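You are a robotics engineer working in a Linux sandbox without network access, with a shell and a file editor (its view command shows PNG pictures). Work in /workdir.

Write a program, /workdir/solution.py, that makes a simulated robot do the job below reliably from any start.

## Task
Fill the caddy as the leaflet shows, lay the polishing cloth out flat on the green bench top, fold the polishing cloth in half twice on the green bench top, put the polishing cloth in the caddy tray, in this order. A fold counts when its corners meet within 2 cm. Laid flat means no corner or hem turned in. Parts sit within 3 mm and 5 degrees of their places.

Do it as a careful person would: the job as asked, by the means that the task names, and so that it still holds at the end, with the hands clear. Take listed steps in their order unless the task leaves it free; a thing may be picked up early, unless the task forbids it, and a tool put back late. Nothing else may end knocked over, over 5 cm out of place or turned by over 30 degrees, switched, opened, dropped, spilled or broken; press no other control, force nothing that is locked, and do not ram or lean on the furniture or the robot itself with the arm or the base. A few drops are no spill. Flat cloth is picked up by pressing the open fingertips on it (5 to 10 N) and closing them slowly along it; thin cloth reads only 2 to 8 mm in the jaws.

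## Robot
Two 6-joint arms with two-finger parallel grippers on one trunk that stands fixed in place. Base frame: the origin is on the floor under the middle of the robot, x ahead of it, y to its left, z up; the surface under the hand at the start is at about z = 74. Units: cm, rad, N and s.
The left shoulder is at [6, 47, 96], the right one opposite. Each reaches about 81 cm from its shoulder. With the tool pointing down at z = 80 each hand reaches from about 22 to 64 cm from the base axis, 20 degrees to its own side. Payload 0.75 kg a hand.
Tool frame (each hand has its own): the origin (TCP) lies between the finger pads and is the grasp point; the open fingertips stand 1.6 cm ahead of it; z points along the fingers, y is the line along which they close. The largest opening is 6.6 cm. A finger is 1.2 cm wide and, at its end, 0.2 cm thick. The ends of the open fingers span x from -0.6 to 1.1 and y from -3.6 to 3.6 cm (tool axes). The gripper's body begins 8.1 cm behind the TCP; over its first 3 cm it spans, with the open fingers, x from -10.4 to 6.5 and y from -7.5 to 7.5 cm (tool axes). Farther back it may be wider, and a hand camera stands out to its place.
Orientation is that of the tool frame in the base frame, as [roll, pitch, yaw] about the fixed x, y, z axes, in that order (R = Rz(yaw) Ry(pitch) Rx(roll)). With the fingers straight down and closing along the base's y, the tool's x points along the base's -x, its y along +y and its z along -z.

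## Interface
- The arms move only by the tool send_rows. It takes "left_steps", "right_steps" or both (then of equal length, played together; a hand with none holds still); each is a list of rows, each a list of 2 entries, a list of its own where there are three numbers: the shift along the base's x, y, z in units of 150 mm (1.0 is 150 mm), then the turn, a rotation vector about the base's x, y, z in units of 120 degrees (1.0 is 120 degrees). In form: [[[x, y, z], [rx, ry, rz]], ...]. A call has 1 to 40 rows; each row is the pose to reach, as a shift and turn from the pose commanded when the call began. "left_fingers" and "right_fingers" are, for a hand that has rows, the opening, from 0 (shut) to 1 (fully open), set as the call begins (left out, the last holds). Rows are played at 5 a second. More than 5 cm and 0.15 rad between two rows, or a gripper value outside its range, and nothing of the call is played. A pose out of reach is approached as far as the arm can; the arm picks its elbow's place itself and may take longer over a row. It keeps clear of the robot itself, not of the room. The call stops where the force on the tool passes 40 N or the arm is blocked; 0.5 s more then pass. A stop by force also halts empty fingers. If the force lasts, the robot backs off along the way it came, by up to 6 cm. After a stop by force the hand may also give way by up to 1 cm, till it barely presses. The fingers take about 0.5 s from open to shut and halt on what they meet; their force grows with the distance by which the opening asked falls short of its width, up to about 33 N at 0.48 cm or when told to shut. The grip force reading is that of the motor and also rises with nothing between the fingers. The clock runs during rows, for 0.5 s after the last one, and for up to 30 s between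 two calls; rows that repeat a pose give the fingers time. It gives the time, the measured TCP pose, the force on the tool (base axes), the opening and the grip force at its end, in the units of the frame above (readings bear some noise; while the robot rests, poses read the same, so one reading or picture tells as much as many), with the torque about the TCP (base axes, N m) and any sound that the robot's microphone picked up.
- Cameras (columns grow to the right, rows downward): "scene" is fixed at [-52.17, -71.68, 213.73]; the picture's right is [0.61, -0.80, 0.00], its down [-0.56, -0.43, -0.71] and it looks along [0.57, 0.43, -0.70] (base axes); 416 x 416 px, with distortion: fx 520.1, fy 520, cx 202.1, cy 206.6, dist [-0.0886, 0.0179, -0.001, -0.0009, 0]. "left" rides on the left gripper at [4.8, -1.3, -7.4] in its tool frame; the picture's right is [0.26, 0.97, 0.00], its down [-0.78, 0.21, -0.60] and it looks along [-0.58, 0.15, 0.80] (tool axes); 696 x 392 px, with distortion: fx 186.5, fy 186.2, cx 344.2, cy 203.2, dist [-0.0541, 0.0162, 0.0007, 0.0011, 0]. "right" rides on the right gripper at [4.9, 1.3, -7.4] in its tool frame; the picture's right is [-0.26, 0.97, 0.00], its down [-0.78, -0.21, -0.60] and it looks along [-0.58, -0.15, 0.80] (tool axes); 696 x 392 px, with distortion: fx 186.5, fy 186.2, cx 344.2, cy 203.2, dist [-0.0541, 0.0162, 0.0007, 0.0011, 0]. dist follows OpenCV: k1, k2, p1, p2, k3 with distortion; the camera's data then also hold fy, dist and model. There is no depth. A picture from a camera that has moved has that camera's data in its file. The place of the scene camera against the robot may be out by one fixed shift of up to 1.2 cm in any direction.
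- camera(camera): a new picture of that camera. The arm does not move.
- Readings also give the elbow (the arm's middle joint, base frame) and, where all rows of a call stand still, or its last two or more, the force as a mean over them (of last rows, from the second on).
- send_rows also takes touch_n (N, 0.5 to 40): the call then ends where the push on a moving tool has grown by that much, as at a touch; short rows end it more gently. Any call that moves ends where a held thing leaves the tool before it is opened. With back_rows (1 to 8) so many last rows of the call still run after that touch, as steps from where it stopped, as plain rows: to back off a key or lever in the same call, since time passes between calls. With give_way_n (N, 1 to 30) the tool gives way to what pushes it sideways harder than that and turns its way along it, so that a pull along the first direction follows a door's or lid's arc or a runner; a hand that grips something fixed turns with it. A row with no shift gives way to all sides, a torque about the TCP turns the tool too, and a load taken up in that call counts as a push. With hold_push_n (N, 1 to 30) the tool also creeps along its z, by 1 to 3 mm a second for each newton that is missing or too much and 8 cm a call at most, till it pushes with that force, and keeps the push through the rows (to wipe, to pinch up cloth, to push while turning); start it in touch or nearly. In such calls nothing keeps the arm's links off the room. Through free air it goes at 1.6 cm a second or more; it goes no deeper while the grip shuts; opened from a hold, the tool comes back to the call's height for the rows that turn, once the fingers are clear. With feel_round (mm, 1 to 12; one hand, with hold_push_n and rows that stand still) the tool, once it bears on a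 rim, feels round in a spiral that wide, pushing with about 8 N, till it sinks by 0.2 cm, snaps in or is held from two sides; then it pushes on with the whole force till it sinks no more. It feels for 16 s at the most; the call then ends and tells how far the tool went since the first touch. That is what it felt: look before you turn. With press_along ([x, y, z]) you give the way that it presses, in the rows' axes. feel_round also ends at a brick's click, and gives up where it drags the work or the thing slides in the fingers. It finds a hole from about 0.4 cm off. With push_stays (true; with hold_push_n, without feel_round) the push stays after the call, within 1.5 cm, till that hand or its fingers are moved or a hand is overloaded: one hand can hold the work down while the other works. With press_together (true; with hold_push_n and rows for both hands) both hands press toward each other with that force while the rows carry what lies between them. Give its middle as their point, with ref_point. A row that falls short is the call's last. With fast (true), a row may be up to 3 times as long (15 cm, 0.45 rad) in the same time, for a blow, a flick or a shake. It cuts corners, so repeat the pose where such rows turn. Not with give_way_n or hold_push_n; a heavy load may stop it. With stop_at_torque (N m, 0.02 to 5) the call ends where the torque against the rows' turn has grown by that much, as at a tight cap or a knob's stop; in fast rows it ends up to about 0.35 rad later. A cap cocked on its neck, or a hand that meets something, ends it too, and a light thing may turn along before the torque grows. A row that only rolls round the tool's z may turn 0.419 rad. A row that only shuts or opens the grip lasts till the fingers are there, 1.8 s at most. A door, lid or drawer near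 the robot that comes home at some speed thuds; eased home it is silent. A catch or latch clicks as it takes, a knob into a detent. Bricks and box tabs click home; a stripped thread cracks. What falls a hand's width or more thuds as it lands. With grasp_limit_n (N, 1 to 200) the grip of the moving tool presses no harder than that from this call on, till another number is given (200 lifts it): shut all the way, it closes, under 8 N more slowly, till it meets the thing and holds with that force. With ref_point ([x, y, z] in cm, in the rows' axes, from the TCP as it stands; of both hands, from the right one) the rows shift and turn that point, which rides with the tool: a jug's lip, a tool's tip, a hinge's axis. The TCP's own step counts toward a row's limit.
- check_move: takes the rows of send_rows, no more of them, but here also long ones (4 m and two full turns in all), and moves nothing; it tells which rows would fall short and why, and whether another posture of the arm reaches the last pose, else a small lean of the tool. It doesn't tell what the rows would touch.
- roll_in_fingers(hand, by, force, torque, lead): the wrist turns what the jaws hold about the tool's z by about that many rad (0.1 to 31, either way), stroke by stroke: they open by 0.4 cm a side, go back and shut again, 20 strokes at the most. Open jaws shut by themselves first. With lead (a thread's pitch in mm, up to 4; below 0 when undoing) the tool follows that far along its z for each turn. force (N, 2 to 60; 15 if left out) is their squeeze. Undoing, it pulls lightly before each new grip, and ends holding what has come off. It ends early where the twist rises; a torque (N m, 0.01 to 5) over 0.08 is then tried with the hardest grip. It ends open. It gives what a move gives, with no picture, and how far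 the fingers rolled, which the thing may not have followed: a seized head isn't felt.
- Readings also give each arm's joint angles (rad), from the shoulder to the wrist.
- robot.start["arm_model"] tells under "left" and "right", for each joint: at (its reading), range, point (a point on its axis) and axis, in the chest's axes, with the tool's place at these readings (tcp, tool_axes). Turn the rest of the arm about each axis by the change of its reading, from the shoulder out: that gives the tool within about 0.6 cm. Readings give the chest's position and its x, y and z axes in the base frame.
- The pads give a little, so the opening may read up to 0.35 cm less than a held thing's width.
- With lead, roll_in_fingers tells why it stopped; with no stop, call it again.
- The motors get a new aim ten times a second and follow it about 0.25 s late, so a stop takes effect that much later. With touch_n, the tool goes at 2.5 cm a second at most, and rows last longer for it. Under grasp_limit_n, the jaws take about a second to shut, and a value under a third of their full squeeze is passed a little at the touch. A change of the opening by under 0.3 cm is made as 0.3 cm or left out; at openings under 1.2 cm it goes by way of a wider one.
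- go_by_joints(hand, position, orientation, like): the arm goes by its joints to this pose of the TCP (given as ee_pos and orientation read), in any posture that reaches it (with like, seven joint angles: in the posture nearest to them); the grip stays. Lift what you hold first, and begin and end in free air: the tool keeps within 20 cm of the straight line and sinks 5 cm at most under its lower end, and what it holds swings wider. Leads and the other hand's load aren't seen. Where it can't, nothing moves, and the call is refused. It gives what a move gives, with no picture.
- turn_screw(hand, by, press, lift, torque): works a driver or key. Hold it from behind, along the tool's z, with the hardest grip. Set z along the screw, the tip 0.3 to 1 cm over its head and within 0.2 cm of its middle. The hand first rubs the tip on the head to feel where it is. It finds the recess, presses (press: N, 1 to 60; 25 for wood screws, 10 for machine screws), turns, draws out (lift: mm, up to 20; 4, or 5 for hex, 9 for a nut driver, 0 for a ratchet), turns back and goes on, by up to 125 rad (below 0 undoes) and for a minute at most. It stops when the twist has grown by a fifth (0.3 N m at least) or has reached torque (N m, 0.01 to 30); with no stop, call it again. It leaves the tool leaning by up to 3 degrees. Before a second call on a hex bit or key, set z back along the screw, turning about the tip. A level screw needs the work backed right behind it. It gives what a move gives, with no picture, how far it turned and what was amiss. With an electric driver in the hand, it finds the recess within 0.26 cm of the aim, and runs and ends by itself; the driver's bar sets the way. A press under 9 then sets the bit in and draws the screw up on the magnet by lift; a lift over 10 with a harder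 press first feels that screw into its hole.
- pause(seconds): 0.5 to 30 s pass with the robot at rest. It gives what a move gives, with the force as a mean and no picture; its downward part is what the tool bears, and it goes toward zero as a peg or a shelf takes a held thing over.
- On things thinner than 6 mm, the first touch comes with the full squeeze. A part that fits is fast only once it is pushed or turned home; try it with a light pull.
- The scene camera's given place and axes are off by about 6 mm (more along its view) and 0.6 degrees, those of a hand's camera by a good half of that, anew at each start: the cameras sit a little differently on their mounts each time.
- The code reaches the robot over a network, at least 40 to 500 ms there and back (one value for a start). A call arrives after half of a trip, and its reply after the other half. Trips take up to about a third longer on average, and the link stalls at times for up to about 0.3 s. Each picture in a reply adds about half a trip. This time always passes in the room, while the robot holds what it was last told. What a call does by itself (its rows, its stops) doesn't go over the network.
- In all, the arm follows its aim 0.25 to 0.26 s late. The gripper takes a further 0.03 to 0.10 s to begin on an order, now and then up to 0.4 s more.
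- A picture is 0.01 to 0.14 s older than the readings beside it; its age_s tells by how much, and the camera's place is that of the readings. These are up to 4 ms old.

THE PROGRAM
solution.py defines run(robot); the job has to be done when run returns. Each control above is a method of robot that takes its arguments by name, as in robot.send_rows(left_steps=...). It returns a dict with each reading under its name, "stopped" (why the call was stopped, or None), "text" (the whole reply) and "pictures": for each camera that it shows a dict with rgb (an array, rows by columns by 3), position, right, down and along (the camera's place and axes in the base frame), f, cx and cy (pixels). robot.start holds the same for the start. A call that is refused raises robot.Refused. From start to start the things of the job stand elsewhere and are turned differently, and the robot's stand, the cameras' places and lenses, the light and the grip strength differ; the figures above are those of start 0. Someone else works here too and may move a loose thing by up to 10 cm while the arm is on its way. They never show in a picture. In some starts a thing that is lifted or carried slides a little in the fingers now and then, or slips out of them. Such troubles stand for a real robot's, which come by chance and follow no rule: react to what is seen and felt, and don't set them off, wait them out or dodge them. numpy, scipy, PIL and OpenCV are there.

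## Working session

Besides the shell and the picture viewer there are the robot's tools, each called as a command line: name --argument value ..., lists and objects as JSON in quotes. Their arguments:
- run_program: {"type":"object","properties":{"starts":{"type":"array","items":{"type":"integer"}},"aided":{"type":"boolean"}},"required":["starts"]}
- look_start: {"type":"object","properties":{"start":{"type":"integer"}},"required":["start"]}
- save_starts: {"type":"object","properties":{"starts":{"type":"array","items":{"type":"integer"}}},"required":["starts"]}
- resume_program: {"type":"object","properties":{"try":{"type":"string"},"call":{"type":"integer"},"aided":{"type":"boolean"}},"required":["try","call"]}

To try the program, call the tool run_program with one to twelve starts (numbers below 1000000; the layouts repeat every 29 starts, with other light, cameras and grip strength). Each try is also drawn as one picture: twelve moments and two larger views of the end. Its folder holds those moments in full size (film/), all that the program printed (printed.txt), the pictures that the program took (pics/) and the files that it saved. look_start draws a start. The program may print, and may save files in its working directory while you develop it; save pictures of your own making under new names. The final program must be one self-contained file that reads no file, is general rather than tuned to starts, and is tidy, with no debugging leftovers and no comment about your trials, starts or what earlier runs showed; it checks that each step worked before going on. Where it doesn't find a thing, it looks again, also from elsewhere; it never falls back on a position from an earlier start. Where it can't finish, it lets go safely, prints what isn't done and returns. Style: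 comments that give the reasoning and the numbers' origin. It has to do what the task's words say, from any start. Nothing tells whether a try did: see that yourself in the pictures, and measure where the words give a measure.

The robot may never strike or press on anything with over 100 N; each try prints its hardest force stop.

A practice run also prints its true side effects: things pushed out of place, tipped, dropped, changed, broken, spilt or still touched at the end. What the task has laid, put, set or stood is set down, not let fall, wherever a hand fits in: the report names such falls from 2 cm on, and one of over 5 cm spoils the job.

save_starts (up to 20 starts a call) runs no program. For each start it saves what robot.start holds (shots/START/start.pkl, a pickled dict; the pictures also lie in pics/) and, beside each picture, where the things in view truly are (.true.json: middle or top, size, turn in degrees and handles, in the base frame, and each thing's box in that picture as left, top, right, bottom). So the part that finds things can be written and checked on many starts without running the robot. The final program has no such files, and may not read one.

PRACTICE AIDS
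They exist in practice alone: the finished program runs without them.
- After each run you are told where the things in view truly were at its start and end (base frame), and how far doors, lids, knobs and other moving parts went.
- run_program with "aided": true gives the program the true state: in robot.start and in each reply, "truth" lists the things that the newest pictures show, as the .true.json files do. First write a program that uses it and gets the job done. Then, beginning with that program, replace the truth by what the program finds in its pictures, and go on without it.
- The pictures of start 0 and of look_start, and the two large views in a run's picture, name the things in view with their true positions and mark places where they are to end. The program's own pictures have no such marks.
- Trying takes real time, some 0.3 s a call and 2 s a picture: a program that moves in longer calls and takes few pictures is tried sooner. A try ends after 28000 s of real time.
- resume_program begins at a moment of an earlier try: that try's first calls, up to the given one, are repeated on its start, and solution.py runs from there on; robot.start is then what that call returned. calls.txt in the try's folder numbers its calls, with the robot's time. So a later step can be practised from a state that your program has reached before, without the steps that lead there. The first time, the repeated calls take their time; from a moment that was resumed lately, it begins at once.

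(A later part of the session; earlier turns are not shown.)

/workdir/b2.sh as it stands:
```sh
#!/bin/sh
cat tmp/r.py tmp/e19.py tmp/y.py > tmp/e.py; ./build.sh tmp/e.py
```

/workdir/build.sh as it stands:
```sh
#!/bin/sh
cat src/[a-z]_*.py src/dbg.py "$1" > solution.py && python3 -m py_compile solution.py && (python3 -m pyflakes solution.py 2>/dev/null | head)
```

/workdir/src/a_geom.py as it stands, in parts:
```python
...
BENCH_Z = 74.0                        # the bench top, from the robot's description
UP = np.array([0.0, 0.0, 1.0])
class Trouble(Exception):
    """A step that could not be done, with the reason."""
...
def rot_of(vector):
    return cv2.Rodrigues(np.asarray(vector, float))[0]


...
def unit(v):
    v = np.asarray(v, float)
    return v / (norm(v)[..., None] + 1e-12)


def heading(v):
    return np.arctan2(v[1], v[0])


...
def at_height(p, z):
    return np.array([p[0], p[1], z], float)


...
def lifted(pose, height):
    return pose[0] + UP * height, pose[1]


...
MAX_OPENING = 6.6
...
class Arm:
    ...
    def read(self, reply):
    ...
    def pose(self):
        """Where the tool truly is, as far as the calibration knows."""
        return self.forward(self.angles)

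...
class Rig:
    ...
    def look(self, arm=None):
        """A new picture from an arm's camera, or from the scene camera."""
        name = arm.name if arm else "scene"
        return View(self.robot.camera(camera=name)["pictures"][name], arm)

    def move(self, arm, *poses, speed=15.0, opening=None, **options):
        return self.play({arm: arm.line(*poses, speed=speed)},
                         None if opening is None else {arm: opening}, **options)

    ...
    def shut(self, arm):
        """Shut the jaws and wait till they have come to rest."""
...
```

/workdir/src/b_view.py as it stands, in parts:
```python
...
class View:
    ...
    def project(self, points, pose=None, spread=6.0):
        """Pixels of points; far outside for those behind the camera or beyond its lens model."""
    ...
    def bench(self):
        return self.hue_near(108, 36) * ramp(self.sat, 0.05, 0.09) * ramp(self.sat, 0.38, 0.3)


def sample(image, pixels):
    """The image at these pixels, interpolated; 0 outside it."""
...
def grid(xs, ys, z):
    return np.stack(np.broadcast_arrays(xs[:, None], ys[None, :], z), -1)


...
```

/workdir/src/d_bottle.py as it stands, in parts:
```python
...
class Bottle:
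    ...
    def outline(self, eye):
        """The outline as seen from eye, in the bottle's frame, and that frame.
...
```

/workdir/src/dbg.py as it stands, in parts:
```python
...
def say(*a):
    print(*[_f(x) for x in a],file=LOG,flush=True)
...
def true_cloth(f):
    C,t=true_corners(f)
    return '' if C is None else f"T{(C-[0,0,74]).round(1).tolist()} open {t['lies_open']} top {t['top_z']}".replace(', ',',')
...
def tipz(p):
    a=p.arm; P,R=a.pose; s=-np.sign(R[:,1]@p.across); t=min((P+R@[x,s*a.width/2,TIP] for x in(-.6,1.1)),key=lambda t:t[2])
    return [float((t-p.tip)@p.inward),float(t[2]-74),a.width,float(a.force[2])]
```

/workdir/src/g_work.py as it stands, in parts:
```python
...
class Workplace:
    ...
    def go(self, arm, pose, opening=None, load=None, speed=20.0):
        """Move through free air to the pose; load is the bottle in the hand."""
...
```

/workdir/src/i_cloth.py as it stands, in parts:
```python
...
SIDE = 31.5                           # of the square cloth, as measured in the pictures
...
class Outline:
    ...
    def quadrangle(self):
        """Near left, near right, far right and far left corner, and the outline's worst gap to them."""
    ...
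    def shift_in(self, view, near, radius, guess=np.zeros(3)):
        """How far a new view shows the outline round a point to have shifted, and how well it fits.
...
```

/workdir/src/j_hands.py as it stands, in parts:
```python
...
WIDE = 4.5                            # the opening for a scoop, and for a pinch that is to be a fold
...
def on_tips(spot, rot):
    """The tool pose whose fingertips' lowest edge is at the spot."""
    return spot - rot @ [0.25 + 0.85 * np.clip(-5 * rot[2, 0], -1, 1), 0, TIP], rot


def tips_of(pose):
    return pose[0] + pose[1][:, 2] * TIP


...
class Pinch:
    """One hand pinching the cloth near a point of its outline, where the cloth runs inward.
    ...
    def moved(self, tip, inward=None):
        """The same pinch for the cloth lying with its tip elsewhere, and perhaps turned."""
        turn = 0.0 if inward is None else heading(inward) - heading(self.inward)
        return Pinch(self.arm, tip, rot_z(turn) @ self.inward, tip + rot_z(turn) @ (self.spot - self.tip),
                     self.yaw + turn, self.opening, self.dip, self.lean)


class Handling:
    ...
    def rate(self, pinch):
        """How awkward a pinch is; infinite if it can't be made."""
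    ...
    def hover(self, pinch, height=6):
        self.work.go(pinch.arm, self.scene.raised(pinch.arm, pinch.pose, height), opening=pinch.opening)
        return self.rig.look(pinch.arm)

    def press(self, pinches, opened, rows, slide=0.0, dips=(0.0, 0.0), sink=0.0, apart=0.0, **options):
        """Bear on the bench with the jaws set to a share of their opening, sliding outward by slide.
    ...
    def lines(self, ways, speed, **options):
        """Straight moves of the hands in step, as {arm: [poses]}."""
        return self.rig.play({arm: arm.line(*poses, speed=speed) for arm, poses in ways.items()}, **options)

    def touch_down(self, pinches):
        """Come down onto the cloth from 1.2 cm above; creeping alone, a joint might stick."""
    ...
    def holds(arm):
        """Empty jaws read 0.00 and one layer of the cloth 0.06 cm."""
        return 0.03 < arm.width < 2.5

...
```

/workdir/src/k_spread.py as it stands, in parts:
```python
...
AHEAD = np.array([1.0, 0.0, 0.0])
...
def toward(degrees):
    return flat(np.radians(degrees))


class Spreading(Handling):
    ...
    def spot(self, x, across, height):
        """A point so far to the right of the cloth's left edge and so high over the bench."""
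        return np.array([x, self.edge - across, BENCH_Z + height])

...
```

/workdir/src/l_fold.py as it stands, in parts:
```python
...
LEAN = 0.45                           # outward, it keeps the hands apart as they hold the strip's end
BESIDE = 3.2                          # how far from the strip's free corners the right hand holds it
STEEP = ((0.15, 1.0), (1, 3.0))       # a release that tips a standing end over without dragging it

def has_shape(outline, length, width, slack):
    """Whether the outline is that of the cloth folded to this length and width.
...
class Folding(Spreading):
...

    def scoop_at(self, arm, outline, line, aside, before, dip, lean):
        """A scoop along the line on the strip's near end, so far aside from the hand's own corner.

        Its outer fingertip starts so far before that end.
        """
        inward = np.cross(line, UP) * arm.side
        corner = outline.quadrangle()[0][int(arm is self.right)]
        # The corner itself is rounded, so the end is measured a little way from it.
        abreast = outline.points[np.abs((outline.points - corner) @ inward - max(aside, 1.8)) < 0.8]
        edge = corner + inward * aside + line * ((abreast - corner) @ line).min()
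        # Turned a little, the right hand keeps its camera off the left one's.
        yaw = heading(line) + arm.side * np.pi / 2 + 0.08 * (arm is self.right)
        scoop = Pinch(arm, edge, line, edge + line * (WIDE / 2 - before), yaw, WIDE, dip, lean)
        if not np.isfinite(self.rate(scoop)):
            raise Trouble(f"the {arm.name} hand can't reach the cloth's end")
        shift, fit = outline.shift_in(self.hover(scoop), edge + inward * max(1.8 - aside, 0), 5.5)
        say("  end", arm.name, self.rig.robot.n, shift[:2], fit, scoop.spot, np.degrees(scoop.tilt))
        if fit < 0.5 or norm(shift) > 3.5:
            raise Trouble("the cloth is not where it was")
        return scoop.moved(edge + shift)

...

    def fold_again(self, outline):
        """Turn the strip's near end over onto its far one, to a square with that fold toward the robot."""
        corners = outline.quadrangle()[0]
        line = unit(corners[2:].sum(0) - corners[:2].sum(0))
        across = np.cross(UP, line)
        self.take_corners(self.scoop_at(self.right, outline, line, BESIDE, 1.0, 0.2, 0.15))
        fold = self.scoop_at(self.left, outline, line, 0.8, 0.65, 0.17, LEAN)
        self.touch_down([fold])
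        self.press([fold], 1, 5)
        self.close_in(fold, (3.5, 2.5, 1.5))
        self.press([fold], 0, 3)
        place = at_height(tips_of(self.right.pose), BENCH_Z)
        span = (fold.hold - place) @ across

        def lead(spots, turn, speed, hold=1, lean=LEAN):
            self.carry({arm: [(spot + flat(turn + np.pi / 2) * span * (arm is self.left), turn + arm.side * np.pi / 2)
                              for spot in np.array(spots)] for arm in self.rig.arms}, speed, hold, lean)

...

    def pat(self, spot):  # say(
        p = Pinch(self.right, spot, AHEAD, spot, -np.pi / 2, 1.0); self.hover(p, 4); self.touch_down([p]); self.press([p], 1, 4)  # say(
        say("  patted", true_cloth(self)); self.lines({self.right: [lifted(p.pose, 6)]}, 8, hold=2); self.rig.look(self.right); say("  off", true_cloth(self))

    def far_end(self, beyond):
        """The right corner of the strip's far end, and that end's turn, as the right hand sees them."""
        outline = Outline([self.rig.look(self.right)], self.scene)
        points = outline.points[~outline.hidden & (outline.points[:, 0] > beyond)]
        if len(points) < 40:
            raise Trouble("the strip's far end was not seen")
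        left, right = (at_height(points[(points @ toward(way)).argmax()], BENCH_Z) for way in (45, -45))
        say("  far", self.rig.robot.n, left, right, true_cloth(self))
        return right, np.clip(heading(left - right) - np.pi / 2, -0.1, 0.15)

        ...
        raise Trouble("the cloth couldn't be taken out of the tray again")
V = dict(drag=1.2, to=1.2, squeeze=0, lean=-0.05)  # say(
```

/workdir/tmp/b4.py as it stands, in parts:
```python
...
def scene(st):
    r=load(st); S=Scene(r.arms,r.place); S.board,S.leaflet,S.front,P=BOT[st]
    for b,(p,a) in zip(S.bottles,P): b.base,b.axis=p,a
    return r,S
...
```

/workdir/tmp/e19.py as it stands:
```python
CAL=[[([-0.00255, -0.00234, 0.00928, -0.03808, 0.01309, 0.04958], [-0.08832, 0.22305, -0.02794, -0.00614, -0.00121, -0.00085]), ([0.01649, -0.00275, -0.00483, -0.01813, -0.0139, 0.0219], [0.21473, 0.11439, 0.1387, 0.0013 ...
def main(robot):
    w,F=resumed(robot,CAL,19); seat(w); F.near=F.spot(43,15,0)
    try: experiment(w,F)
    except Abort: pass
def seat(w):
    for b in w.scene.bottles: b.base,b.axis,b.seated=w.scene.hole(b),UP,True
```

View /workdir/tmp/v.png

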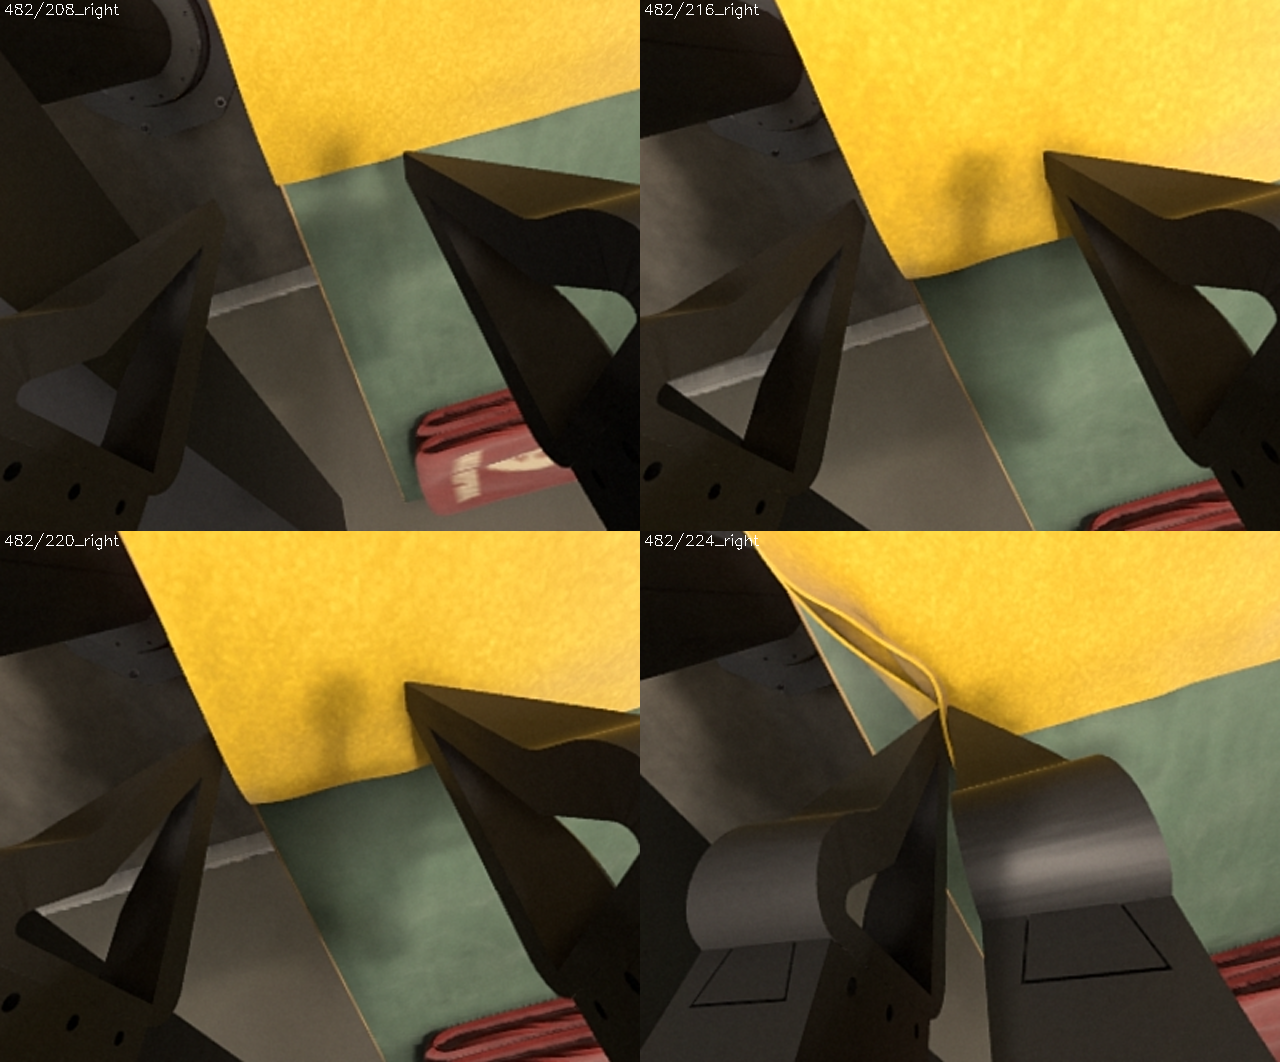

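```bash
cd /workdir; cp src/l_fold.py old/l_fold_v10.py; sed -n 34,60p src/e_scene.py; sed -n 262,276p src/a_geom.py; sed -n 343,379p src/a_geom.py; grep -n "def raised" -A14 src/e_scene.py; grep -n "def hue_near" -B22 -A6 src/b_view.py
```

```text
    def find_furniture(self, views):
        """Find the bench's front edge, the board beside the caddy and the leaflet behind it."""
        xs, ys = np.arange(10, 95, 0.5), self.caddy[1] + np.arange(-45, 60, 0.5)

        def board(x, y):
            outside = np.maximum(np.abs(x) - BOARD_HALF[0], np.abs(y) - BOARD_HALF[1])
            return outside < 0, 2.0 * ((outside > 0.3) & (outside < 2))

        def leaflet(x, y):
            within = np.abs(y) < LEAFLET_HALF
            return (within & (x > 0.2) & (x < 1.8),
                    within & (x < -0.2) & (x > -1.8) | ~within & (np.abs(y) < 24) & (np.abs(x + 0.5) < 1.5))

        def paper(view):
            return ramp(view.sat, 0.3, 0.22) * ramp(view.val, 140, 170) * (1 - view.bench()), view.bench()

        votes = votes_from_above(views, lambda view: (wood(view), view.bench()), xs, ys, BENCH_Z + BOARD_TOP)
        votes[0][self.caddy_distance(grid(xs, ys, BENCH_Z)) < 0.5] = -1
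        place, score = match_shape(votes, xs, ys, board, 20, np.radians(np.arange(-44, 45, 2)))
        self.board = place if score > 0.8 else None
        votes = votes_from_above(views, paper, xs, ys, BENCH_Z)
        # The front edge is where the green begins.
        green = np.tanh(votes[1][xs < self.caddy[0]] / 2).mean(1)
        self.front = xs[np.cumsum(green + 0.2).argmin()] + 0.25
        place, score = match_shape([np.tanh(v / 2) for v in votes], xs, ys, leaflet, 25,
                                   np.radians(np.arange(-44, 45, 2)))
    def commands(self, path):
        """The poses to command for a path: each joint is led by its friction band."""
        out, before = [], self.angles
        for q in path:
            moving = np.abs(q - before) > 4e-4
            self.lead = np.where(moving, np.sign(q - before), self.lead)
            before = np.where(moving, q, before)
            out.append(self.forward(q - self.offsets + self.friction * self.lead))
        return out

    def resync(self):
        """Take the command to be what it must be if the arm rests freely where it is read."""
        self.command = self.forward(self.q + self.friction * self.lead)


    def move(self, arm, *poses, speed=15.0, opening=None, **options):
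        return self.play({arm: arm.line(*poses, speed=speed)},
                         None if opening is None else {arm: opening}, **options)

    def swing(self, arm, *poses, speed=18.0, opening=None, **options):
        return self.play({arm: arm.swing(*poses, speed=speed)},
                         None if opening is None else {arm: opening}, **options)

    def jaws(self, arm, opening, rows=3):
        """Open or shut the jaws with the command left as it is."""
        self.send(**{arm.name + "_steps": [[[0, 0, 0], [0, 0, 0]]] * rows,
                     arm.name + "_fingers": float(np.clip(opening / MAX_OPENING, 0, 1))})

    def settle(self, arm, pose, tolerance=0.1, tries=4):
        """Correct the last millimetres, in free air, till the tool is at the pose."""
        for _ in range(tries):
            now = arm.pose
            if norm(now[0] - pose[0]) + 8 * norm(vector_of(now[1] @ pose[1].T)) < tolerance:
                break
            before, aim, lead = arm.angles, arm.follow([pose])[0], arm.lead
            aim = np.where(np.abs(aim - before) > 0.001, aim, before)
            if self.play({arm: [aim]}, hold=1):
                break
            # A joint that turned round and went too far has less friction than was thought.
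            over = (arm.angles - aim) * arm.lead * (arm.lead == -lead)
            arm.friction = np.clip(arm.friction - 0.3 * over, 0.2 * FRICTION, 1.4 * FRICTION)
            arm.resync()
        arm.goal = pose

    def shut(self, arm):
        """Shut the jaws and wait till they have come to rest."""
        self.jaws(arm, 0)
        for _ in range(8):
            before = arm.width
            self.jaws(arm, 0, rows=2)
            if before - arm.width < 0.03 and arm.grip > 6:
                break
118:    def raised(arm, pose, height):
119-        """The pose so much higher, and nearer as far as need be: higher up the arm reaches less far."""
120-        p = pose[0] + UP * height
121-        for _ in range(15):
122-            if arm.reaches((p, pose[1])):
123-                break
124-            p = p - flat(arm.bearing(p))
125-        return p, pose[1]
126-
127-    def route(self, arm, goal, balls, skip=None):
128-        """Poses that lead the arm to the goal clear of things: straight if so, else over them."""
129-        ends = min(self.clearance([arm.pose, goal], balls, skip).min(), 1.5)
130-        best = (-np.inf, [goal])
131-        for first, last in ((0, 0), (0, 4), (4, 0), (4, 4), (9, 4), (4, 9), (9, 9), (14, 9), (14, 14), (19, 19)):
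132-            poses = [self.raised(arm, pose, height)
74-        r2 = x * x + y * y
75-        k1, k2, p1, p2, _ = self.dist
76-        gain = 1 + k1 * np.minimum(r2, 6) + k2 * np.minimum(r2, 6) ** 2
77-        pixels = np.stack([x * gain + 2 * p1 * x * y + p2 * (r2 + 2 * x * x),
78-                           y * gain + 2 * p2 * x * y + p1 * (r2 + 2 * y * y)], -1)
79-        pixels = pixels * self.focal + self.centre
80-        pixels[(r2 > spread) | (c[..., 2] < 0.3)] = -1e4
81-        return pixels
82-
83-    def rays(self, pixels):
84-        pixels = np.asarray(pixels, float)
85-        lens = np.array([[self.focal[0], 0, self.centre[0]], [0, self.focal[1], self.centre[1]],
86-                         [0, 0, 1]])
87-        xy = cv2.undistortPointsIter(pixels.reshape(-1, 1, 2), lens, self.dist, None, None,
88-                                     (3, 30, 1e-6)).reshape(-1, 2)
89-        return unit(np.c_[xy, np.ones(len(xy))] @ self.pose[1].T).reshape(*pixels.shape[:-1], 3)
90-
91-    def on_level(self, pixels, z):
92-        """Where the pixels' rays meet the level z."""
93-        rays = self.rays(pixels)
94-        return self.pose[0] + rays * ((z - self.pose[0][2]) / np.minimum(rays[..., 2:], -1e-3))
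95-
96:    def hue_near(self, hue, within):
97-        """1 for pixels within so many degrees of a hue, falling to 0 at half as many again."""
98-        return ramp(np.abs(wrap(self.hue - hue, 360)), 1.5 * within, within)
99-
100-    def bench(self):
101-        return self.hue_near(108, 36) * ramp(self.sat, 0.05, 0.09) * ramp(self.sat, 0.38, 0.3)
102-
```

```bash
cd /workdir; python3 - <<'EOF'
import re
p='src/l_fold.py'; s=open(p).read()
a=s.index('    def scoop_at('); b=s.index('    def fold_again(')
new='''    def end_at(self, arm, outline, line, aside):
        """The point of the strip's near end that lies so far aside from the hand's own corner."""
        inward = np.cross(line, UP) * arm.side
        corner = outline.quadrangle()[0][int(arm is self.right)]
        # The corner itself is rounded, so the end is measured a little way from it.
        abreast = outline.points[np.abs((outline.points - corner) @ inward - max(aside, 1.8)) < 0.8]
        return corner + inward * aside + line * ((abreast - corner) @ line).min()

    def bench_edge(self, view, y):
        """Where the view shows the bench's front edge to the right of y; the green stops just short of it."""
        xs = self.scene.front + np.arange(-0.6, 1.0, 0.05)
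        pixels = view.project(grid(xs, y - np.arange(1, 9, 0.25), BENCH_Z), spread=3.0)
        votes = ((2 * sample(view.bench(), pixels) - 1) * (sample(view.free, pixels) > 0.99)).sum(1)
        return xs[np.cumsum(votes).argmin()] - 0.15

    def over_edge(self, hem, x):
        """The right hand with its outer fingertip at x, below the bench's top, and its inner one on the strip."""
        # Turned a little, it keeps its camera off the left hand's.
        scoop = Pinch(self.right, hem, AHEAD, np.r_[x + MAX_OPENING / 2, hem[1:]], 0.08 - np.pi / 2, MAX_OPENING, DIP, 0.15)
        scoop.pose = lifted(scoop.pose, 0.2 - MAX_OPENING * DIP)
        return scoop

    def take_corners(self, outline, line):
        """Scoop up both layers beside their corners, at the bench's edge.

        On the bench, a fingertip rides over the lower hem and a pinch takes the top layer alone.
        But a fingertip that bears on the strip draws both layers along. So the inner one draws their
        hems against the outer one, which rests on the bench's front and then rises from under them.
        """
        arm, seen = self.right, self.end_at(self.right, outline, line, BESIDE)
        hem, front = seen, self.scene.front
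        for _ in range(5):
            view = self.hover(self.over_edge(hem, front - 0.7), 5.5)
            shift, fit = outline.shift_in(view, seen, 4.5, hem - seen)
            hem, front = seen + shift, self.bench_edge(view, hem[1] - BESIDE)
            say("  end", self.rig.robot.n, hem[:2], fit, front, true_cloth(self))
            if fit < 0.5 or not -0.7 < hem[0] - front < MAX_OPENING - 1.5:
                raise Trouble("the strip's end is not at the bench's edge")
            scoop = self.over_edge(hem, min(front - 0.7, hem[0] - 0.4))
            self.touch_down([scoop])
            self.press([scoop], 1, 3)
            say("  down", tipz(scoop), true_cloth(self))
            # The hems are drawn a little farther than the finger, as the lower one may lie back.
            gap = hem[0] + V["more"] - (tips_of(arm.pose)[0] - arm.width / 2)
            # Narrower than this, the outer fingertip would come up and the hand would touch the robot.
            opening = max(arm.width - gap, 3.8)
            self.press([scoop], opening / MAX_OPENING, 3)
            say("  drawn", gap, tipz(scoop), true_cloth(self)); self.rig.look(arm)
            self.lines({arm: [(at_height(arm.pose[0] + 0.3 * AHEAD, scoop.pose[0][2] + V["rise"]), scoop.pose[1])]}, 4, hold=1)
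            say("  risen", tipz(scoop), true_cloth(self)); self.rig.look(arm)
            if gap < MAX_OPENING - 3.6:
                break
            hem = hem - AHEAD * (MAX_OPENING - 3.8 - 0.7)
        self.rig.shut(arm)
        say("  shut", tipz(scoop), self.rig.robot.t, true_cloth(self)); self.rig.look(arm)
        # Drawn aside and back, the end lies straight again and the left hand has room.
        self.rig.move(arm, (arm.pose[0] + [-0.5, -0.7, 1.5], arm.pose[1]), speed=6, hold=1)
        say("  up", arm.width, true_cloth(self)); self.rig.look(arm)
        if not self.holds(arm):
            raise Trouble("the strip's corners couldn't be scooped up")

    def take_fold(self, outline, line):
        """The left hand scoops up the near end of the strip's fold, whose bulge keeps it off the bench."""
        end, across = self.end_at(self.left, outline, line, 0.8), np.cross(UP, line)
        scoop = Pinch(self.left, end, line, end + line * (WIDE / 2 - 0.65), heading(across), WIDE, 0.17, LEAN)
        shift, fit = outline.shift_in(self.hover(scoop), end - across, 4.0)
        scoop = scoop.moved(end + shift)
        say("  fold end", self.rig.robot.n, shift[:2], fit, scoop.spot, self.rate(scoop))
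        if fit < 0.5 or not np.isfinite(self.rate(scoop)):
            raise Trouble("the left hand can't reach the strip's end")
        self.touch_down([scoop])
        self.press([scoop], 1, 5)
        # Between the steps the hand sinks, which keeps its outer fingertip down.
        for opening in (3.5, 2.5, 1.5):
            self.press([scoop], opening / WIDE, 2, sink=0.12)
        self.press([scoop], 0, 3)
        say("  shut", tipz(scoop), true_cloth(self))
        return scoop.hold

'''
s=s[:a]+new+s[b:]
a=s.index('        self.take_corners(self.scoop_at('); b=s.index('        def lead(')
s=s[:a]+'''        self.take_corners(outline, line)
        place = at_height(tips_of(self.right.pose), BENCH_Z)
        span = (self.take_fold(outline, line) - place) @ across

'''+s[b:]
s=s.replace('V = dict(drag=1.2, to=1.2, squeeze=0, lean=-0.05)','V = dict(more=0.9, rise=1.3, lean=-0.05)')
s=s.replace('STEEP = (','DIP = 0.16                            # sets one fingertip a centimetre below the other\nSTEEP = (')
a=s.index('    def pat('); b=s.index('    def far_end(')
s=s[:a]+s[b:]
s=re.sub(r'        if V.get\("pat"\).*\n','',s)
open(p,'w').write(s)
EOF
cat > tmp/y.py <<'EOF'
def draw(w,F,O,to):
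    a=w.right; c=O.quadrangle()[0]; line=unit(c[2:].sum(0)-c[:2].sum(0)); m=(c[0]+c[1])/2
    p=Pinch(a,m,line,m+line*6,heading(line)-np.pi/2,4.,.1); w.go(a,lifted(p.pose,4),opening=4); F.touch_down([p]); F.press([p],1,3)
    d=(c[1][0]-to+.3)/2
    for k in range(2): F.press([p],1,4,slide=d)
    F.lines({a:[lifted(a.pose,6)]},8); F.near=F.spot(40,13,0); return F.look('drawn')
def experiment(w,F):
    F.near=F.spot(45,13,0); O=F.look('fold1'); O=draw(w,F,O,27.0)
    F.fold_again(O); O=F.look('fold2'); say(has_shape(O,SIDE/2,SIDE/2,0))
EOF
./b2.sh; cat tmp/mock8.py | head -70
```

```text
from mock import *
import mock, dev
src=open('/workdir/tmp/mock5.py').read(); exec(src[src.index('class M2'):src.index('for cy in map')])
for cy in map(int,[a for a in sys.argv[1:] if a[0]!='-']):
    print('=====',cy); m,w,F=setup(cy); e=F.edge; dev.V['pat']=1
    w.caddy_in=lambda *a:(*caddy_pose(w.scene.caddy),50)
    if ALL: stage('fold1'); m.poly=rect(28.5,60,e,e-31.5); O=F.look('f'); F.fold_once(O)
    y=-2.5; fe=F.far_end
    for x,dy,sh in((30,0,1),(28.6,0.7,0),(30,-1,0))[:2+ALL]:
        def far_end(b):
            m.poly=rect(36,x+20.5,y+dy,y+dy-15.5); return fe(b)
        F.far_end=far_end; dev.shows_cloth=lambda *a:sh
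        stage('fold2'); m.poly=rect(x,x+31.5,y+dy,y+dy-15.3); O=F.look('1'); print(has_shape(O,SIDE,SIDE/2,0))
        try: F.fold_again(O)
        except Trouble as t: print('TROUBLE',t); F.let_go()
    rel=F.release
    def release(*a): rel(*a); m.poly=rect(32.5,48,cy+8,cy-8)+[0,0,1]
    F.release=release
    for x,dy in((33,1),(36,-1.5)):
        stage('tray'); m.poly=rect(x,x+15.5,y+dy,y+dy-15.5); O=F.look('2')
        try: F.put_in_tray(O)
        except Trouble as t: print('TROUBLE',t); F.let_go()
    lg=F.let_go
    def let_go(): lg(); m.poly=rect(35,50,e-8,e-20)
    F.let_go=let_go
    for P in(m.poly,rect(33,48,cy-3,cy-19)):
        stage('clear'); m.poly=P; F.clear_tray()
    stage('end')
```

resume_program --try "034_start482" --call 149 --aided true

```text
start 482: the program ran to its end; ended at 431 s after 49 calls; force stops 1, the hardest at 40 N; side effects: polishing cloth is still touched; picture: runs/049_start482/film.png
truly, at the start (base frame, cm): lemon oil bottle middle [50.4, 42.7, 79.9], turned 168.0 degrees; paste wax jar middle [51.6, 35.4, 78.2], turned -148.0 degrees; nut lubricant stick middle [36.6, 48.6, 75.0], turned -3.0 degrees; lacquer gloss bottle middle [57.1, 50.9, 75.6], turned 176.0 degrees; string cleaner bottle middle [66.1, 36.6, 76.6], turned 118.0 degrees; polishing cloth middle [43.0, -33.9, 76.1], its own corners [[38.2, -29.5, 74.1], [34.2, -37.4, 74.4], [49.4, -34.6, 74.1], [48.4, -23.7, 74.1]], 21% lying open; green bench top top [64.8, -1.5, 74.0], turned 90.0 degrees; caddy tray top [40.3, 19.0, 74.6], turned -90.0 degrees; care caddy middle [44.3, 19.0, 75.6], turned -90.0 degrees; brown work board middle [45.9, 38.4, 74.6], turned -94.0 degrees; caddy leaflet middle [78.0, 25.5, 87.3], turned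 -92.0 degrees
truly, at the end (base frame, cm): lemon oil bottle middle [50.4, 42.7, 79.9], turned 168.0 degrees; paste wax jar middle [51.6, 35.4, 78.2], turned -148.0 degrees; nut lubricant stick middle [36.6, 48.6, 75.0], turned -3.0 degrees; lacquer gloss bottle middle [57.1, 50.9, 75.6], turned 176.0 degrees; string cleaner bottle middle [66.1, 36.6, 76.6], turned 118.0 degrees; polishing cloth middle [38.9, -11.5, 74.3], its own corners [[54.2, -19.7, 74.1], [24.3, -16.9, 75.7], [24.3, -16.7, 77.4], [53.2, -20.9, 74.1]], 49% lying open; green bench top top [64.8, -1.5, 74.0], turned 90.0 degrees; caddy tray top [40.3, 19.0, 74.6], turned -90.0 degrees; care caddy middle [44.3, 19.0, 75.6], turned -90.0 degrees
EXC ~~~~~~~~~~~~~^^^^^^^^^^^^^^^
  File "solution.py", line 2629, in take_fold
    raise Trouble("the left hand can't reach the strip's end")
<run_path>.Trouble: the left hand can't reach the strip's end
```

```bash
cd /workdir; cut -c1-220 runs/049*/log.txt
```

```text
LOOK fold1 7 360.3 2 0.52 [32.13, 16.08, 31.77, 15.5] 0.76 T[[61.3,-17.0,0.2],[29.8,-17.4,0.1],[29.8,-17.7,0.3],[61.1,-18.1,0.1]] open 0.51 top 75.6
LOOK drawn 20 386.5 2 0.52 [32.0, 15.7, 32.05, 15.7] 0.75 T[[59.6,-17.0,0.2],[28.0,-17.5,0.1],[27.9,-17.8,0.3],[59.3,-18.2,0.2]] open 0.51 top 75.6
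  end 22 [27.79, -15.26] 0.9599999785423279 25.3 T[[59.6,-17.0,0.2],[28.0,-17.5,0.1],[27.9,-17.8,0.3],[59.3,-18.2,0.2]] open 0.51 top 75.6
  down [-2.94, -0.8, 6.59, 12.8] T[[59.5,-17.0,0.2],[28.1,-17.4,0.1],[28.0,-17.6,0.7],[59.3,-18.2,0.2]] open 0.51 top 75.6
  drawn 3.96 [-2.78, -0.65, 5.25, 10.2] T[[58.5,-17.4,0.1],[26.9,-17.2,0.1],[26.8,-17.4,0.6],[58.2,-18.6,0.2]] open 0.51 top 75.7
  risen [-2.81, -0.09, 3.96, -13.0] T[[57.4,-17.8,0.2],[25.8,-17.1,0.1],[25.5,-17.4,0.3],[57.0,-19.0,0.2]] open 0.51 top 75.7
  end 31 [25.69, -15.06] 0.8899999856948853 25.3 T[[57.4,-17.8,0.2],[25.8,-17.1,0.1],[25.5,-17.4,0.3],[57.0,-19.0,0.2]] open 0.51 top 75.7
  down [-0.93, -0.81, 6.55, 11.8] T[[57.4,-17.8,0.2],[26.0,-17.0,0.1],[25.8,-17.0,0.3],[57.0,-19.0,0.2]] open 0.5 top 75.6
  drawn 1.94 [-0.67, -0.65, 5.37, 12.2] T[[56.7,-18.1,0.2],[25.1,-16.6,0.1],[24.8,-16.8,0.3],[56.2,-19.3,0.2]] open 0.5 top 75.7
  risen [-0.72, -0.14, 4.44, 0.7] T[[55.8,-18.4,0.2],[24.7,-16.5,0.4],[24.4,-16.5,1.4],[55.3,-19.6,0.2]] open 0.5 top 75.7
  shut [-0.69, -0.11, 2.85, 8.3] 422.9 T[[55.3,-18.6,0.1],[24.7,-16.5,1.5],[24.6,-16.2,3.0],[54.3,-19.9,0.1]] open 0.5 top 77.0
  short 45  (row 3: the arm would meet the robot's body; short by 0.8 cm and 0.017 rad) [[1.02, 0.44, 2.13, -0.05, 0.41, 2.54]]
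  up 2.07 T[[54.6,-18.9,0.1],[24.6,-16.5,1.7],[24.6,-16.3,3.4],[53.6,-20.1,0.1]] open 0.49 top 77.4
  fold end 49 [-3.8, 1.2] 0.8700000047683716 [25.0, -2.17, 74.2] inf
Traceback (most recent call last):
  File "solution.py", line 2796, in run
    try: main(spy)
         ~~~~^^^^^
  File "solution.py", line 2866, in main
    try: experiment(w,F)
         ~~~~~~~~~~^^^^^
  File "solution.py", line 2878, in experiment
    F.fold_again(O); O=F.look('fold2'); say(has_shape(O,SIDE/2,SIDE/2,0))
    ~~~~~~~~~~~~^^^
  File "solution.py", line 2646, in fold_again
    span = (self.take_fold(outline, line) - place) @ across
            ~~~~~~~~~~~~~~^^^^^^^^^^^^^^^
  File "solution.py", line 2629, in take_fold
    raise Trouble("the left hand can't reach the strip's end")
<run_path>.Trouble: the left hand can't reach the strip's end
```

```bash
cd /workdir; python3 - <<'EOF'
p='src/l_fold.py'; s=open(p).read()
a=s.index('    def over_edge('); b=s.index('    def take_fold(')
new='''    def over_edge(self, hem, line, x):
        """The right hand with its outer fingertip at x, below the bench's top, and its inner one on the strip."""
        # Turned a little, it keeps its camera off the left hand's.
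        scoop = Pinch(self.right, hem, line, np.r_[x + MAX_OPENING / 2, hem[1] - 0.2, 0], heading(line) - 1.49, MAX_OPENING, DIP, 0.1)
        scoop.pose = lifted(scoop.pose, 0.2 - MAX_OPENING * DIP)
        return scoop

    def draw_hems(self, scoop, stroke):
        """Bear on the strip, narrow the jaws by the stroke, and raise the outer fingertip over the bench's edge."""
        arm = self.right
        self.touch_down([scoop])
        self.press([scoop], 1, 3)
        say("  down", tipz(scoop), true_cloth(self))
        opening = max(arm.width - stroke - (scoop.spot[0] - tips_of(arm.pose)[0]), MAX_OPENING - STROKE)
        # Under this load the jaws close by about a centimetre a second.
        for _ in range(4):
            self.press([scoop], opening / MAX_OPENING, 3)
            if arm.width < opening + 0.25:
                break
        say("  drawn", stroke, opening, tipz(scoop), true_cloth(self)); self.rig.look(arm)
        # Pressed on the bench's front, the fingertip would catch there. So it backs off as it rises:
        # by what the arm has given way, and a little more.
        spot = at_height(tips_of(arm.pose), BENCH_Z + V["rise"])
        spot[0] -= V["back"] + max(scoop.spot[0] - spot[0], 0)
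        upright = rot_of(np.cross(UP, scoop.across) * 0.1) @ scoop.pose[1]
        self.lines({arm: [on_tips(spot, upright)]}, 4, hold=2)
        say("  risen", tipz(scoop), true_cloth(self)); self.rig.look(arm)

    def take_corners(self, outline, line):
        """Scoop up both layers beside their corners, at the bench's edge.

        On the bench, a fingertip rides over the lower hem and a pinch takes the top layer alone.
        But a fingertip that bears on the strip draws both layers along. So the inner one draws their
        hems against the outer one, which stands before the bench and then rises from under them.
        """
        arm, seen = self.right, self.end_at(self.right, outline, line, BESIDE)
        hem, front = seen, self.scene.front
        for _ in range(5):
            view = self.hover(self.over_edge(hem, line, front - 0.7), 5.5)
            shift, fit = outline.shift_in(view, seen, 4.5, hem - seen)
            hem, front = seen + shift, self.bench_edge(view, hem[1] - BESIDE)
            say("  end", self.rig.robot.n, hem[:2], fit, front, true_cloth(self))
            if fit < 0.5 or not -0.7 < hem[0] - front < MAX_OPENING - 1.5:
                raise Trouble("the strip's end is not at the bench's edge")
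            x = min(front - 0.7, hem[0] - 0.4)
            # The last stroke goes on beyond the finger, as the lower hem may lie back a little.
            stroke = hem[0] - x + V["more"]
            if stroke < STROKE + 0.2:
                self.draw_hems(self.over_edge(hem, line, x), stroke)
                break
            self.draw_hems(self.over_edge(hem, line, x), hem[0] - x - 0.5)
            hem = np.r_[max(hem[0] - 2, front + 0.5), hem[1:]]
        self.lines({arm: [(arm.pose[0] + 0.6 * line, arm.pose[1])]}, 4)
        self.rig.shut(arm)
        say("  shut", tips_of(arm.pose), arm.width, self.rig.robot.t, true_cloth(self)); self.rig.look(arm)
        # Drawn aside, the end lies straight again and the left hand has room.
        self.rig.move(arm, (arm.pose[0] + [0, -0.5, 1.2], arm.pose[1]), speed=6, hold=1)
        say("  up", arm.width, true_cloth(self)); self.rig.look(arm)
        if not self.holds(arm):
            raise Trouble("the strip's corners couldn't be scooped up")

'''
s=s[:a]+new+s[b:]
s=s.replace('V = dict(more=0.9, rise=1.3, lean=-0.05)','V = dict(more=0.9, rise=0.8, back=0.4, lean=-0.05)')
s=s.replace('STEEP = (','STROKE = 2.8                          # with narrower jaws at the bench\'s edge, the hand would touch the robot\nSTEEP = (')
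s=s.replace("shift, fit = outline.shift_in(self.hover(scoop), end - across, 4.0)","shift, fit = outline.shift_in(self.hover(scoop), end - across, 4.0, -1.5 * line)")
open(p,'w').write(s)
EOF
cat > tmp/y.py <<'EOF'
def drag(w,F,spot,way,d):
    a=w.right; p=Pinch(a,spot,-way,spot-2*way,heading(way)+np.pi/2,4.,.1); w.go(a,lifted(p.pose,4),opening=4); F.touch_down([p]); F.press([p],1,3)
    for k in range(2): F.press([p],1,4,slide=d/2)
    F.lines({a:[lifted(a.pose,6)]},8); say('drag',true_cloth(F))
def experiment(w,F):
    drag(w,F,np.array([57,-13,74.]),toward(-90),4.8); drag(w,F,np.array([33,-13.5,74.]),toward(180),3.6)
    F.near=F.spot(41,15,0); O=F.look('fold1')
    F.fold_again(O); O=F.look('fold2'); say(has_shape(O,SIDE/2,SIDE/2,0))
EOF
./b2.sh
```

```text
(no output)
```

resume_program --try "034_start482" --call 149 --aided true

```text
start 482: the program ran to its end; ended at 399 s after 24 calls; force stops 0; side effects: none; picture: runs/050_start482/film.png
truly, at the start (base frame, cm): lemon oil bottle middle [50.4, 42.7, 79.9], turned 168.0 degrees; paste wax jar middle [51.6, 35.4, 78.2], turned -148.0 degrees; nut lubricant stick middle [36.6, 48.6, 75.0], turned -3.0 degrees; lacquer gloss bottle middle [57.1, 50.9, 75.6], turned 176.0 degrees; string cleaner bottle middle [66.1, 36.6, 76.6], turned 118.0 degrees; polishing cloth middle [43.0, -33.9, 76.1], its own corners [[38.2, -29.5, 74.1], [34.2, -37.4, 74.4], [49.4, -34.6, 74.1], [48.4, -23.7, 74.1]], 21% lying open; green bench top top [64.8, -1.5, 74.0], turned 90.0 degrees; caddy tray top [40.3, 19.0, 74.6], turned -90.0 degrees; care caddy middle [44.3, 19.0, 75.6], turned -90.0 degrees; brown work board middle [45.9, 38.4, 74.6], turned -94.0 degrees; caddy leaflet middle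 [78.0, 25.5, 87.3], turned -92.0 degrees
truly, at the end (base frame, cm): lemon oil bottle middle [50.4, 42.7, 79.9], turned 168.0 degrees; paste wax jar middle [51.6, 35.4, 78.2], turned -148.0 degrees; nut lubricant stick middle [36.6, 48.6, 75.0], turned -3.0 degrees; lacquer gloss bottle middle [57.1, 50.9, 75.6], turned 176.0 degrees; string cleaner bottle middle [66.1, 36.6, 76.6], turned 118.0 degrees; polishing cloth middle [43.3, -12.8, 74.2], its own corners [[57.5, -22.6, 74.1], [26.5, -16.5, 74.1], [26.1, -16.7, 74.2], [56.7, -23.7, 74.1]], 51% lying open; green bench top top [64.8, -1.5, 74.0], turned 90.0 degrees; caddy tray top [40.3, 19.0, 74.6], turned -90.0 degrees; brown work board middle [45.9, 38.4, 74.6], turned -94.0 degrees; care caddy middle [44.3, 19.0, 75.6], turned -90.0 degrees
EXC s
    self.touch_down([scoop])
    ~~~~~~~~~~~~~~~^^^^^^^^^
  File "solution.py", line 2054, in touch_down
    raise Trouble("the cloth is out of reach")
<run_path>.Trouble: the cloth is out of reach
```

```bash
cd /workdir; cut -c1-220 runs/050*/log.txt
```

```text
drag T[[60.3,-21.6,0.1],[29.3,-16.6,0.1],[29.1,-16.9,0.3],[59.7,-22.7,0.1]] open 0.5 top 75.7
drag T[[57.9,-21.7,0.1],[26.8,-16.0,0.1],[26.4,-16.2,0.2],[57.1,-22.9,0.1]] open 0.51 top 75.7
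LOOK fold1 22 392.4 2 0.52 [31.84, 15.82, 32.04, 15.73] 0.67 T[[57.9,-21.7,0.1],[26.8,-16.0,0.1],[26.4,-16.2,0.2],[57.1,-22.9,0.1]] open 0.51 top 75.7
  end 24 [26.83, -13.85] 0.9599999785423279 25.3 T[[57.9,-21.7,0.1],[26.8,-16.0,0.1],[26.4,-16.2,0.2],[57.1,-22.9,0.1]] open 0.51 top 75.7
Traceback (most recent call last):
  File "solution.py", line 2812, in run
    try: main(spy)
         ~~~~^^^^^
  File "solution.py", line 2882, in main
    try: experiment(w,F)
         ~~~~~~~~~~^^^^^
  File "solution.py", line 2893, in experiment
    F.fold_again(O); O=F.look('fold2'); say(has_shape(O,SIDE/2,SIDE/2,0))
    ~~~~~~~~~~~~^^^
  File "solution.py", line 2660, in fold_again
    self.take_corners(outline, line)
    ~~~~~~~~~~~~~~~~~^^^^^^^^^^^^^^^
  File "solution.py", line 2626, in take_corners
    self.draw_hems(self.over_edge(hem, line, x), hem[0] - x - 0.5)
    ~~~~~~~~~~~~~~^^^^^^^^^^^^^^^^^^^^^^^^^^^^^^^^^^^^^^^^^^^^^^^^
  File "solution.py", line 2586, in draw_hems
    self.touch_down([scoop])
    ~~~~~~~~~~~~~~~^^^^^^^^^
  File "solution.py", line 2054, in touch_down
    raise Trouble("the cloth is out of reach")
<run_path>.Trouble: the cloth is out of reach
```

```bash
cd /workdir; grep -n "def posture_cost" -A16 src/f_plan.py; sed -n 125,137p src/a_geom.py; cat tmp/mock5.py | head -60 | cut -c1-200; cat tmp/mock.py | head -50 | cut -c1-200
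```

```text
28:def posture_cost(arm, pose, rise, bend=0.35, roll=2.7):
29-    """How awkward it is to come down on a pose from so high above it; infinite if it can't be done.
30-
31-    The wrist must stay bent, as straightened it is singular and the arm can't follow a line.
32-    """
33-    cost = 0.0
34-    for at in (pose, lifted(pose, rise)):
35-        q = arm.inverse(at)
36-        if q is None or q[4] < bend or not arm.within_limits(q) or abs(q[5]) > roll:
37-            return np.inf
38-        cost = max(cost, 2 * max(0.7 - q[4], 0) + 2 * max(0.75 - q[2], 0) + 0.1 * abs(q[3]) + 0.05 * abs(q[5]))
39-    return cost
40-
41-
42-class Planner:
43-    """Chooses how to take a bottle and where to put it.
44-


# ---------------------------------------------------------------- arms

# Link lengths as robot.start["arm_model"] gives them.
UPPER_ARM = np.array([5.955, 0.0, 30.0])
FOREARM, WRIST_TO_TCP = 30.0, 20.0
LINK_TO_TOOL = np.array([[0.0, 0.0, 1.0], [0.0, 1.0, 0.0], [-1.0, 0.0, 0.0]])
TIP = 1.6                             # the fingertips stand this far ahead of the TCP
MAX_OPENING = 6.6
# Half the width of each joint's friction band: how far the command must lead before it moves.
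FRICTION = np.radians([0.11, 0.9, 0.43, 0.15, 0.15, 0.12])

from mock import *
import mock, dev
class M2(Mock):
    hang=None
    def send_rows(s,**k):
        before=dict(s.w); r=Mock.send_rows(s,**k)
        for n,a in s.arms.items():
            if k.get(n+'_fingers')==0 and s.hang and norm((a.pose[0]-HANG)[:2])<9: s.w[n]=.17
            if k.get(n+'_fingers')==0 and before[n] in(.06,.17): s.w[n]=before[n]
        return s.reply()
    def camera(s,camera):
        if camera=='scene' or not s.hang or abs(s.arms[camera].pose[1][2,2])>.1: return Mock.camera(s,camera)
        pic=dict(START0['pictures'][camera]); a=s.arms[camera]; a.width=s.w[camera]; v=View(pic,a); im=np.zeros((392,696,3),np.uint8); im[:]=(130,150,125)
        L=s.hang[0]; P=tips_of(s.arms["left" if camera=="right" else "right"].pose)+np.array([[0,0,0],[1,1,-L],[6,2,13-L],[-5,-4,13-L],[0,3,13-L],[1,-2,13-L]]); u=v.project(np.linspace(P[:,None],P[Non
        cv2.fillConvexPoly(im,cv2.convexHull(u.astype(np.int32)),(135,100,10)); pic['rgb']=im
        return dict(pictures={camera:pic})
mock.Mock=M2; Mock=M2.__mro__[1]
QUIET[0]='-v' not in sys.argv
ALL='-f' not in sys.argv
def stage(n): print('--',n,round(m.t))
for cy in map(int,[a for a in sys.argv[1:] if a[0]!='-']):
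    print('=====',cy); m,w,F=setup(cy); e=F.edge
    def tri(*a): m.poly=poly((29,e-1),(29,e-41),(52,e-21))
    hooked(m,F,'lay_triangle',tri)
    def nxt(*a):
        if len(m.hang)>1: m.hang=m.hang[1:]
    hooked(m,F,'pass_on',nxt)
    for hang in([37],[28,41])[:3*ALL]:
        m.hang=hang; m.poly=poly((47,cy-42),(40,cy-49),(38,cy-58),(50,cy-63),(56,cy-53),(53,cy-48))
        stage('open_out'); t=time.time(); O=F.look('x'); F.open_out(O); print('cpu',time.time()-t)
    m.hang=None
    for v in[("scoop",4.5,.7,0,.17),("scoop",3.6,.8,1.0,.17),("pleat",4,-1,0,0),'turn'][:4*ALL]:
      for P in (poly((29,e-1),(29,e-32.5),(55,e-30),(55,e-3)),poly((33,e-5),(27.1,e-36),(55,e-37),(55,e-8)))+((poly((34,e-1),(28,e-7),(24,e-32),(55,e-32),(55,e-2)),poly((30,e-12),(30,e-31),(55,e-32),(
        stage(v); m.poly=P; O=F.look('a')
        if v!='turn': dev.HOLDS[0]=v
        try: (F.turn_round if v=='turn' else F.lay_flat)(O,F.near_corners(O))
        except Trouble as t: print('TROUBLE',t); F.let_go()
    stage('fold1'); m.poly=rect(28.5,60,e,e-31.5); O=F.look('f'); F.fold_once(O); y=e-1.1
    for b in(0,2):
        dev.BRUSH[0]=b; stage('fold2'); m.poly=rect(29.2,45,y,y-31.5); O=F.look('1'); F.fold_again(O)
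    for x in(27.5,31):
        stage('tray'); m.poly=rect(x,x+15.8,y,y-15.7); O=F.look('2'); F.put_in_tray(O); stage('end')
import sys; sys.path.insert(0,'/workdir/tmp')
from dev import *
import warnings; warnings.simplefilter('ignore')
os.makedirs('/tmp/mock',exist_ok=True); os.chdir('/tmp/mock')
import dev
exec(open('/workdir/src/dbg.py').read(),dev.__dict__)
from dev import *
QUIET=[False]
def say(*a):
    if not QUIET[0]: print(*[dev._f(x) for x in a])
dev.say=say
class Mock:
    Refused=RuntimeError
    def __init__(s):
        s.start=START0; s.arms={n:Arm(n,START0) for n in('left','right')}; s.t=0; s.poly=None; s.minq4=9; s.on=None; s.w={'left':6.6,'right':6.6}; s.scene=None; s.gap=99
    def reply(s):
        r=dict(stopped=None,text='',time_s=s.t,truth=[dict(name='care caddy',centre=[44.3,s.scene.caddy[1],75],yaw=-90),dict(name='polishing',own_corners=s.poly[:4].tolist(),lies_open=1,top_z=74)] if 
        for n,a in s.arms.items():
            p,R=a.pose; r.update({n+'_ee_pos':p,n+'_orientation':Rotation.from_matrix(R).as_euler('xyz'),n+'_joint angles':np.insert(a.q,2,0),n+'_gripper_width':s.w[n],n+'_grip_force':20,n+'_force':[0
        return r
    def send_rows(s,**k):
        base={}; msgs={}
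        for n,a in s.arms.items():
            if n+'_fingers' in k: s.w[n]=k[n+'_fingers']*6.6 or (.2 if a.pose[0][2]<79 or s.w[n]==.2 else 0)
            if n+'_steps' in k: base[n]=a.pose; rows=len(k[n+'_steps']); assert rows<=40
        def warn(key,v,*a):
            if key not in msgs or v<msgs[key][0]: msgs[key]=(round(v,1),*a)
        for i in range(rows):
            for n,(p,R) in base.items():
                a=s.arms[n]; d,r=k[n+'_steps'][i]
                q=a.inverse((p+np.array(d)*15,rot_of(np.array(r)*D(120))@R),a.q)
                if q is None: warn('unreachable '+n,0,p+np.array(d)*15); continue
                if np.abs(q-a.q).max()>.45: warn('jump '+n,-np.abs(q-a.q).max(),a.q,q,a.pose[0])
                if (q<a.limits[:,0]+.03).any() or (q>a.limits[:,1]-.03).any(): warn('limit '+n,0,q)
                a.q=q
                if abs(q[4])<.15: warn('straight '+n,abs(q[4])*10,a.pose[0],q)
                if s.scene:
                    b=hand_balls(s.w[n]); g=s.scene.clearance([a.pose],b[b[:,2]<-3])[0]
                    if g<1: warn('gap '+n,g,a.pose[0])
            b=hand_balls(3); A=[x.pose[0]+b[:,:3]@x.pose[1].T for x in s.arms.values()]; g=(norm(A[0][:,None]-A[1])-b[:,3]-b[:,3:]).min()
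            if g<2: warn('hands',g,a.pose[0])
        for key,v in msgs.items(): print('  MOCK',key,*v)
        s.t+=rows/5+.7; return s.reply()
    def camera(s,camera):
        pic=dict(START0['pictures'][camera])
        if camera!='scene':
            a=s.arms[camera]; a.width=s.w[camera]; v=View(pic,a); im=np.zeros((392,696,3),np.uint8); im[:]=(130,150,125)
            u=v.project(np.linspace(s.poly,np.roll(s.poly,-1,0),30).transpose(1,0,2).reshape(-1,3),spread=30); u=u[u[:,0]>-9e3]
            if len(u): cv2.fillPoly(im,[(u*16).astype(np.int32)],(235,180,40),cv2.LINE_AA,4)
            pic['rgb']=im
```

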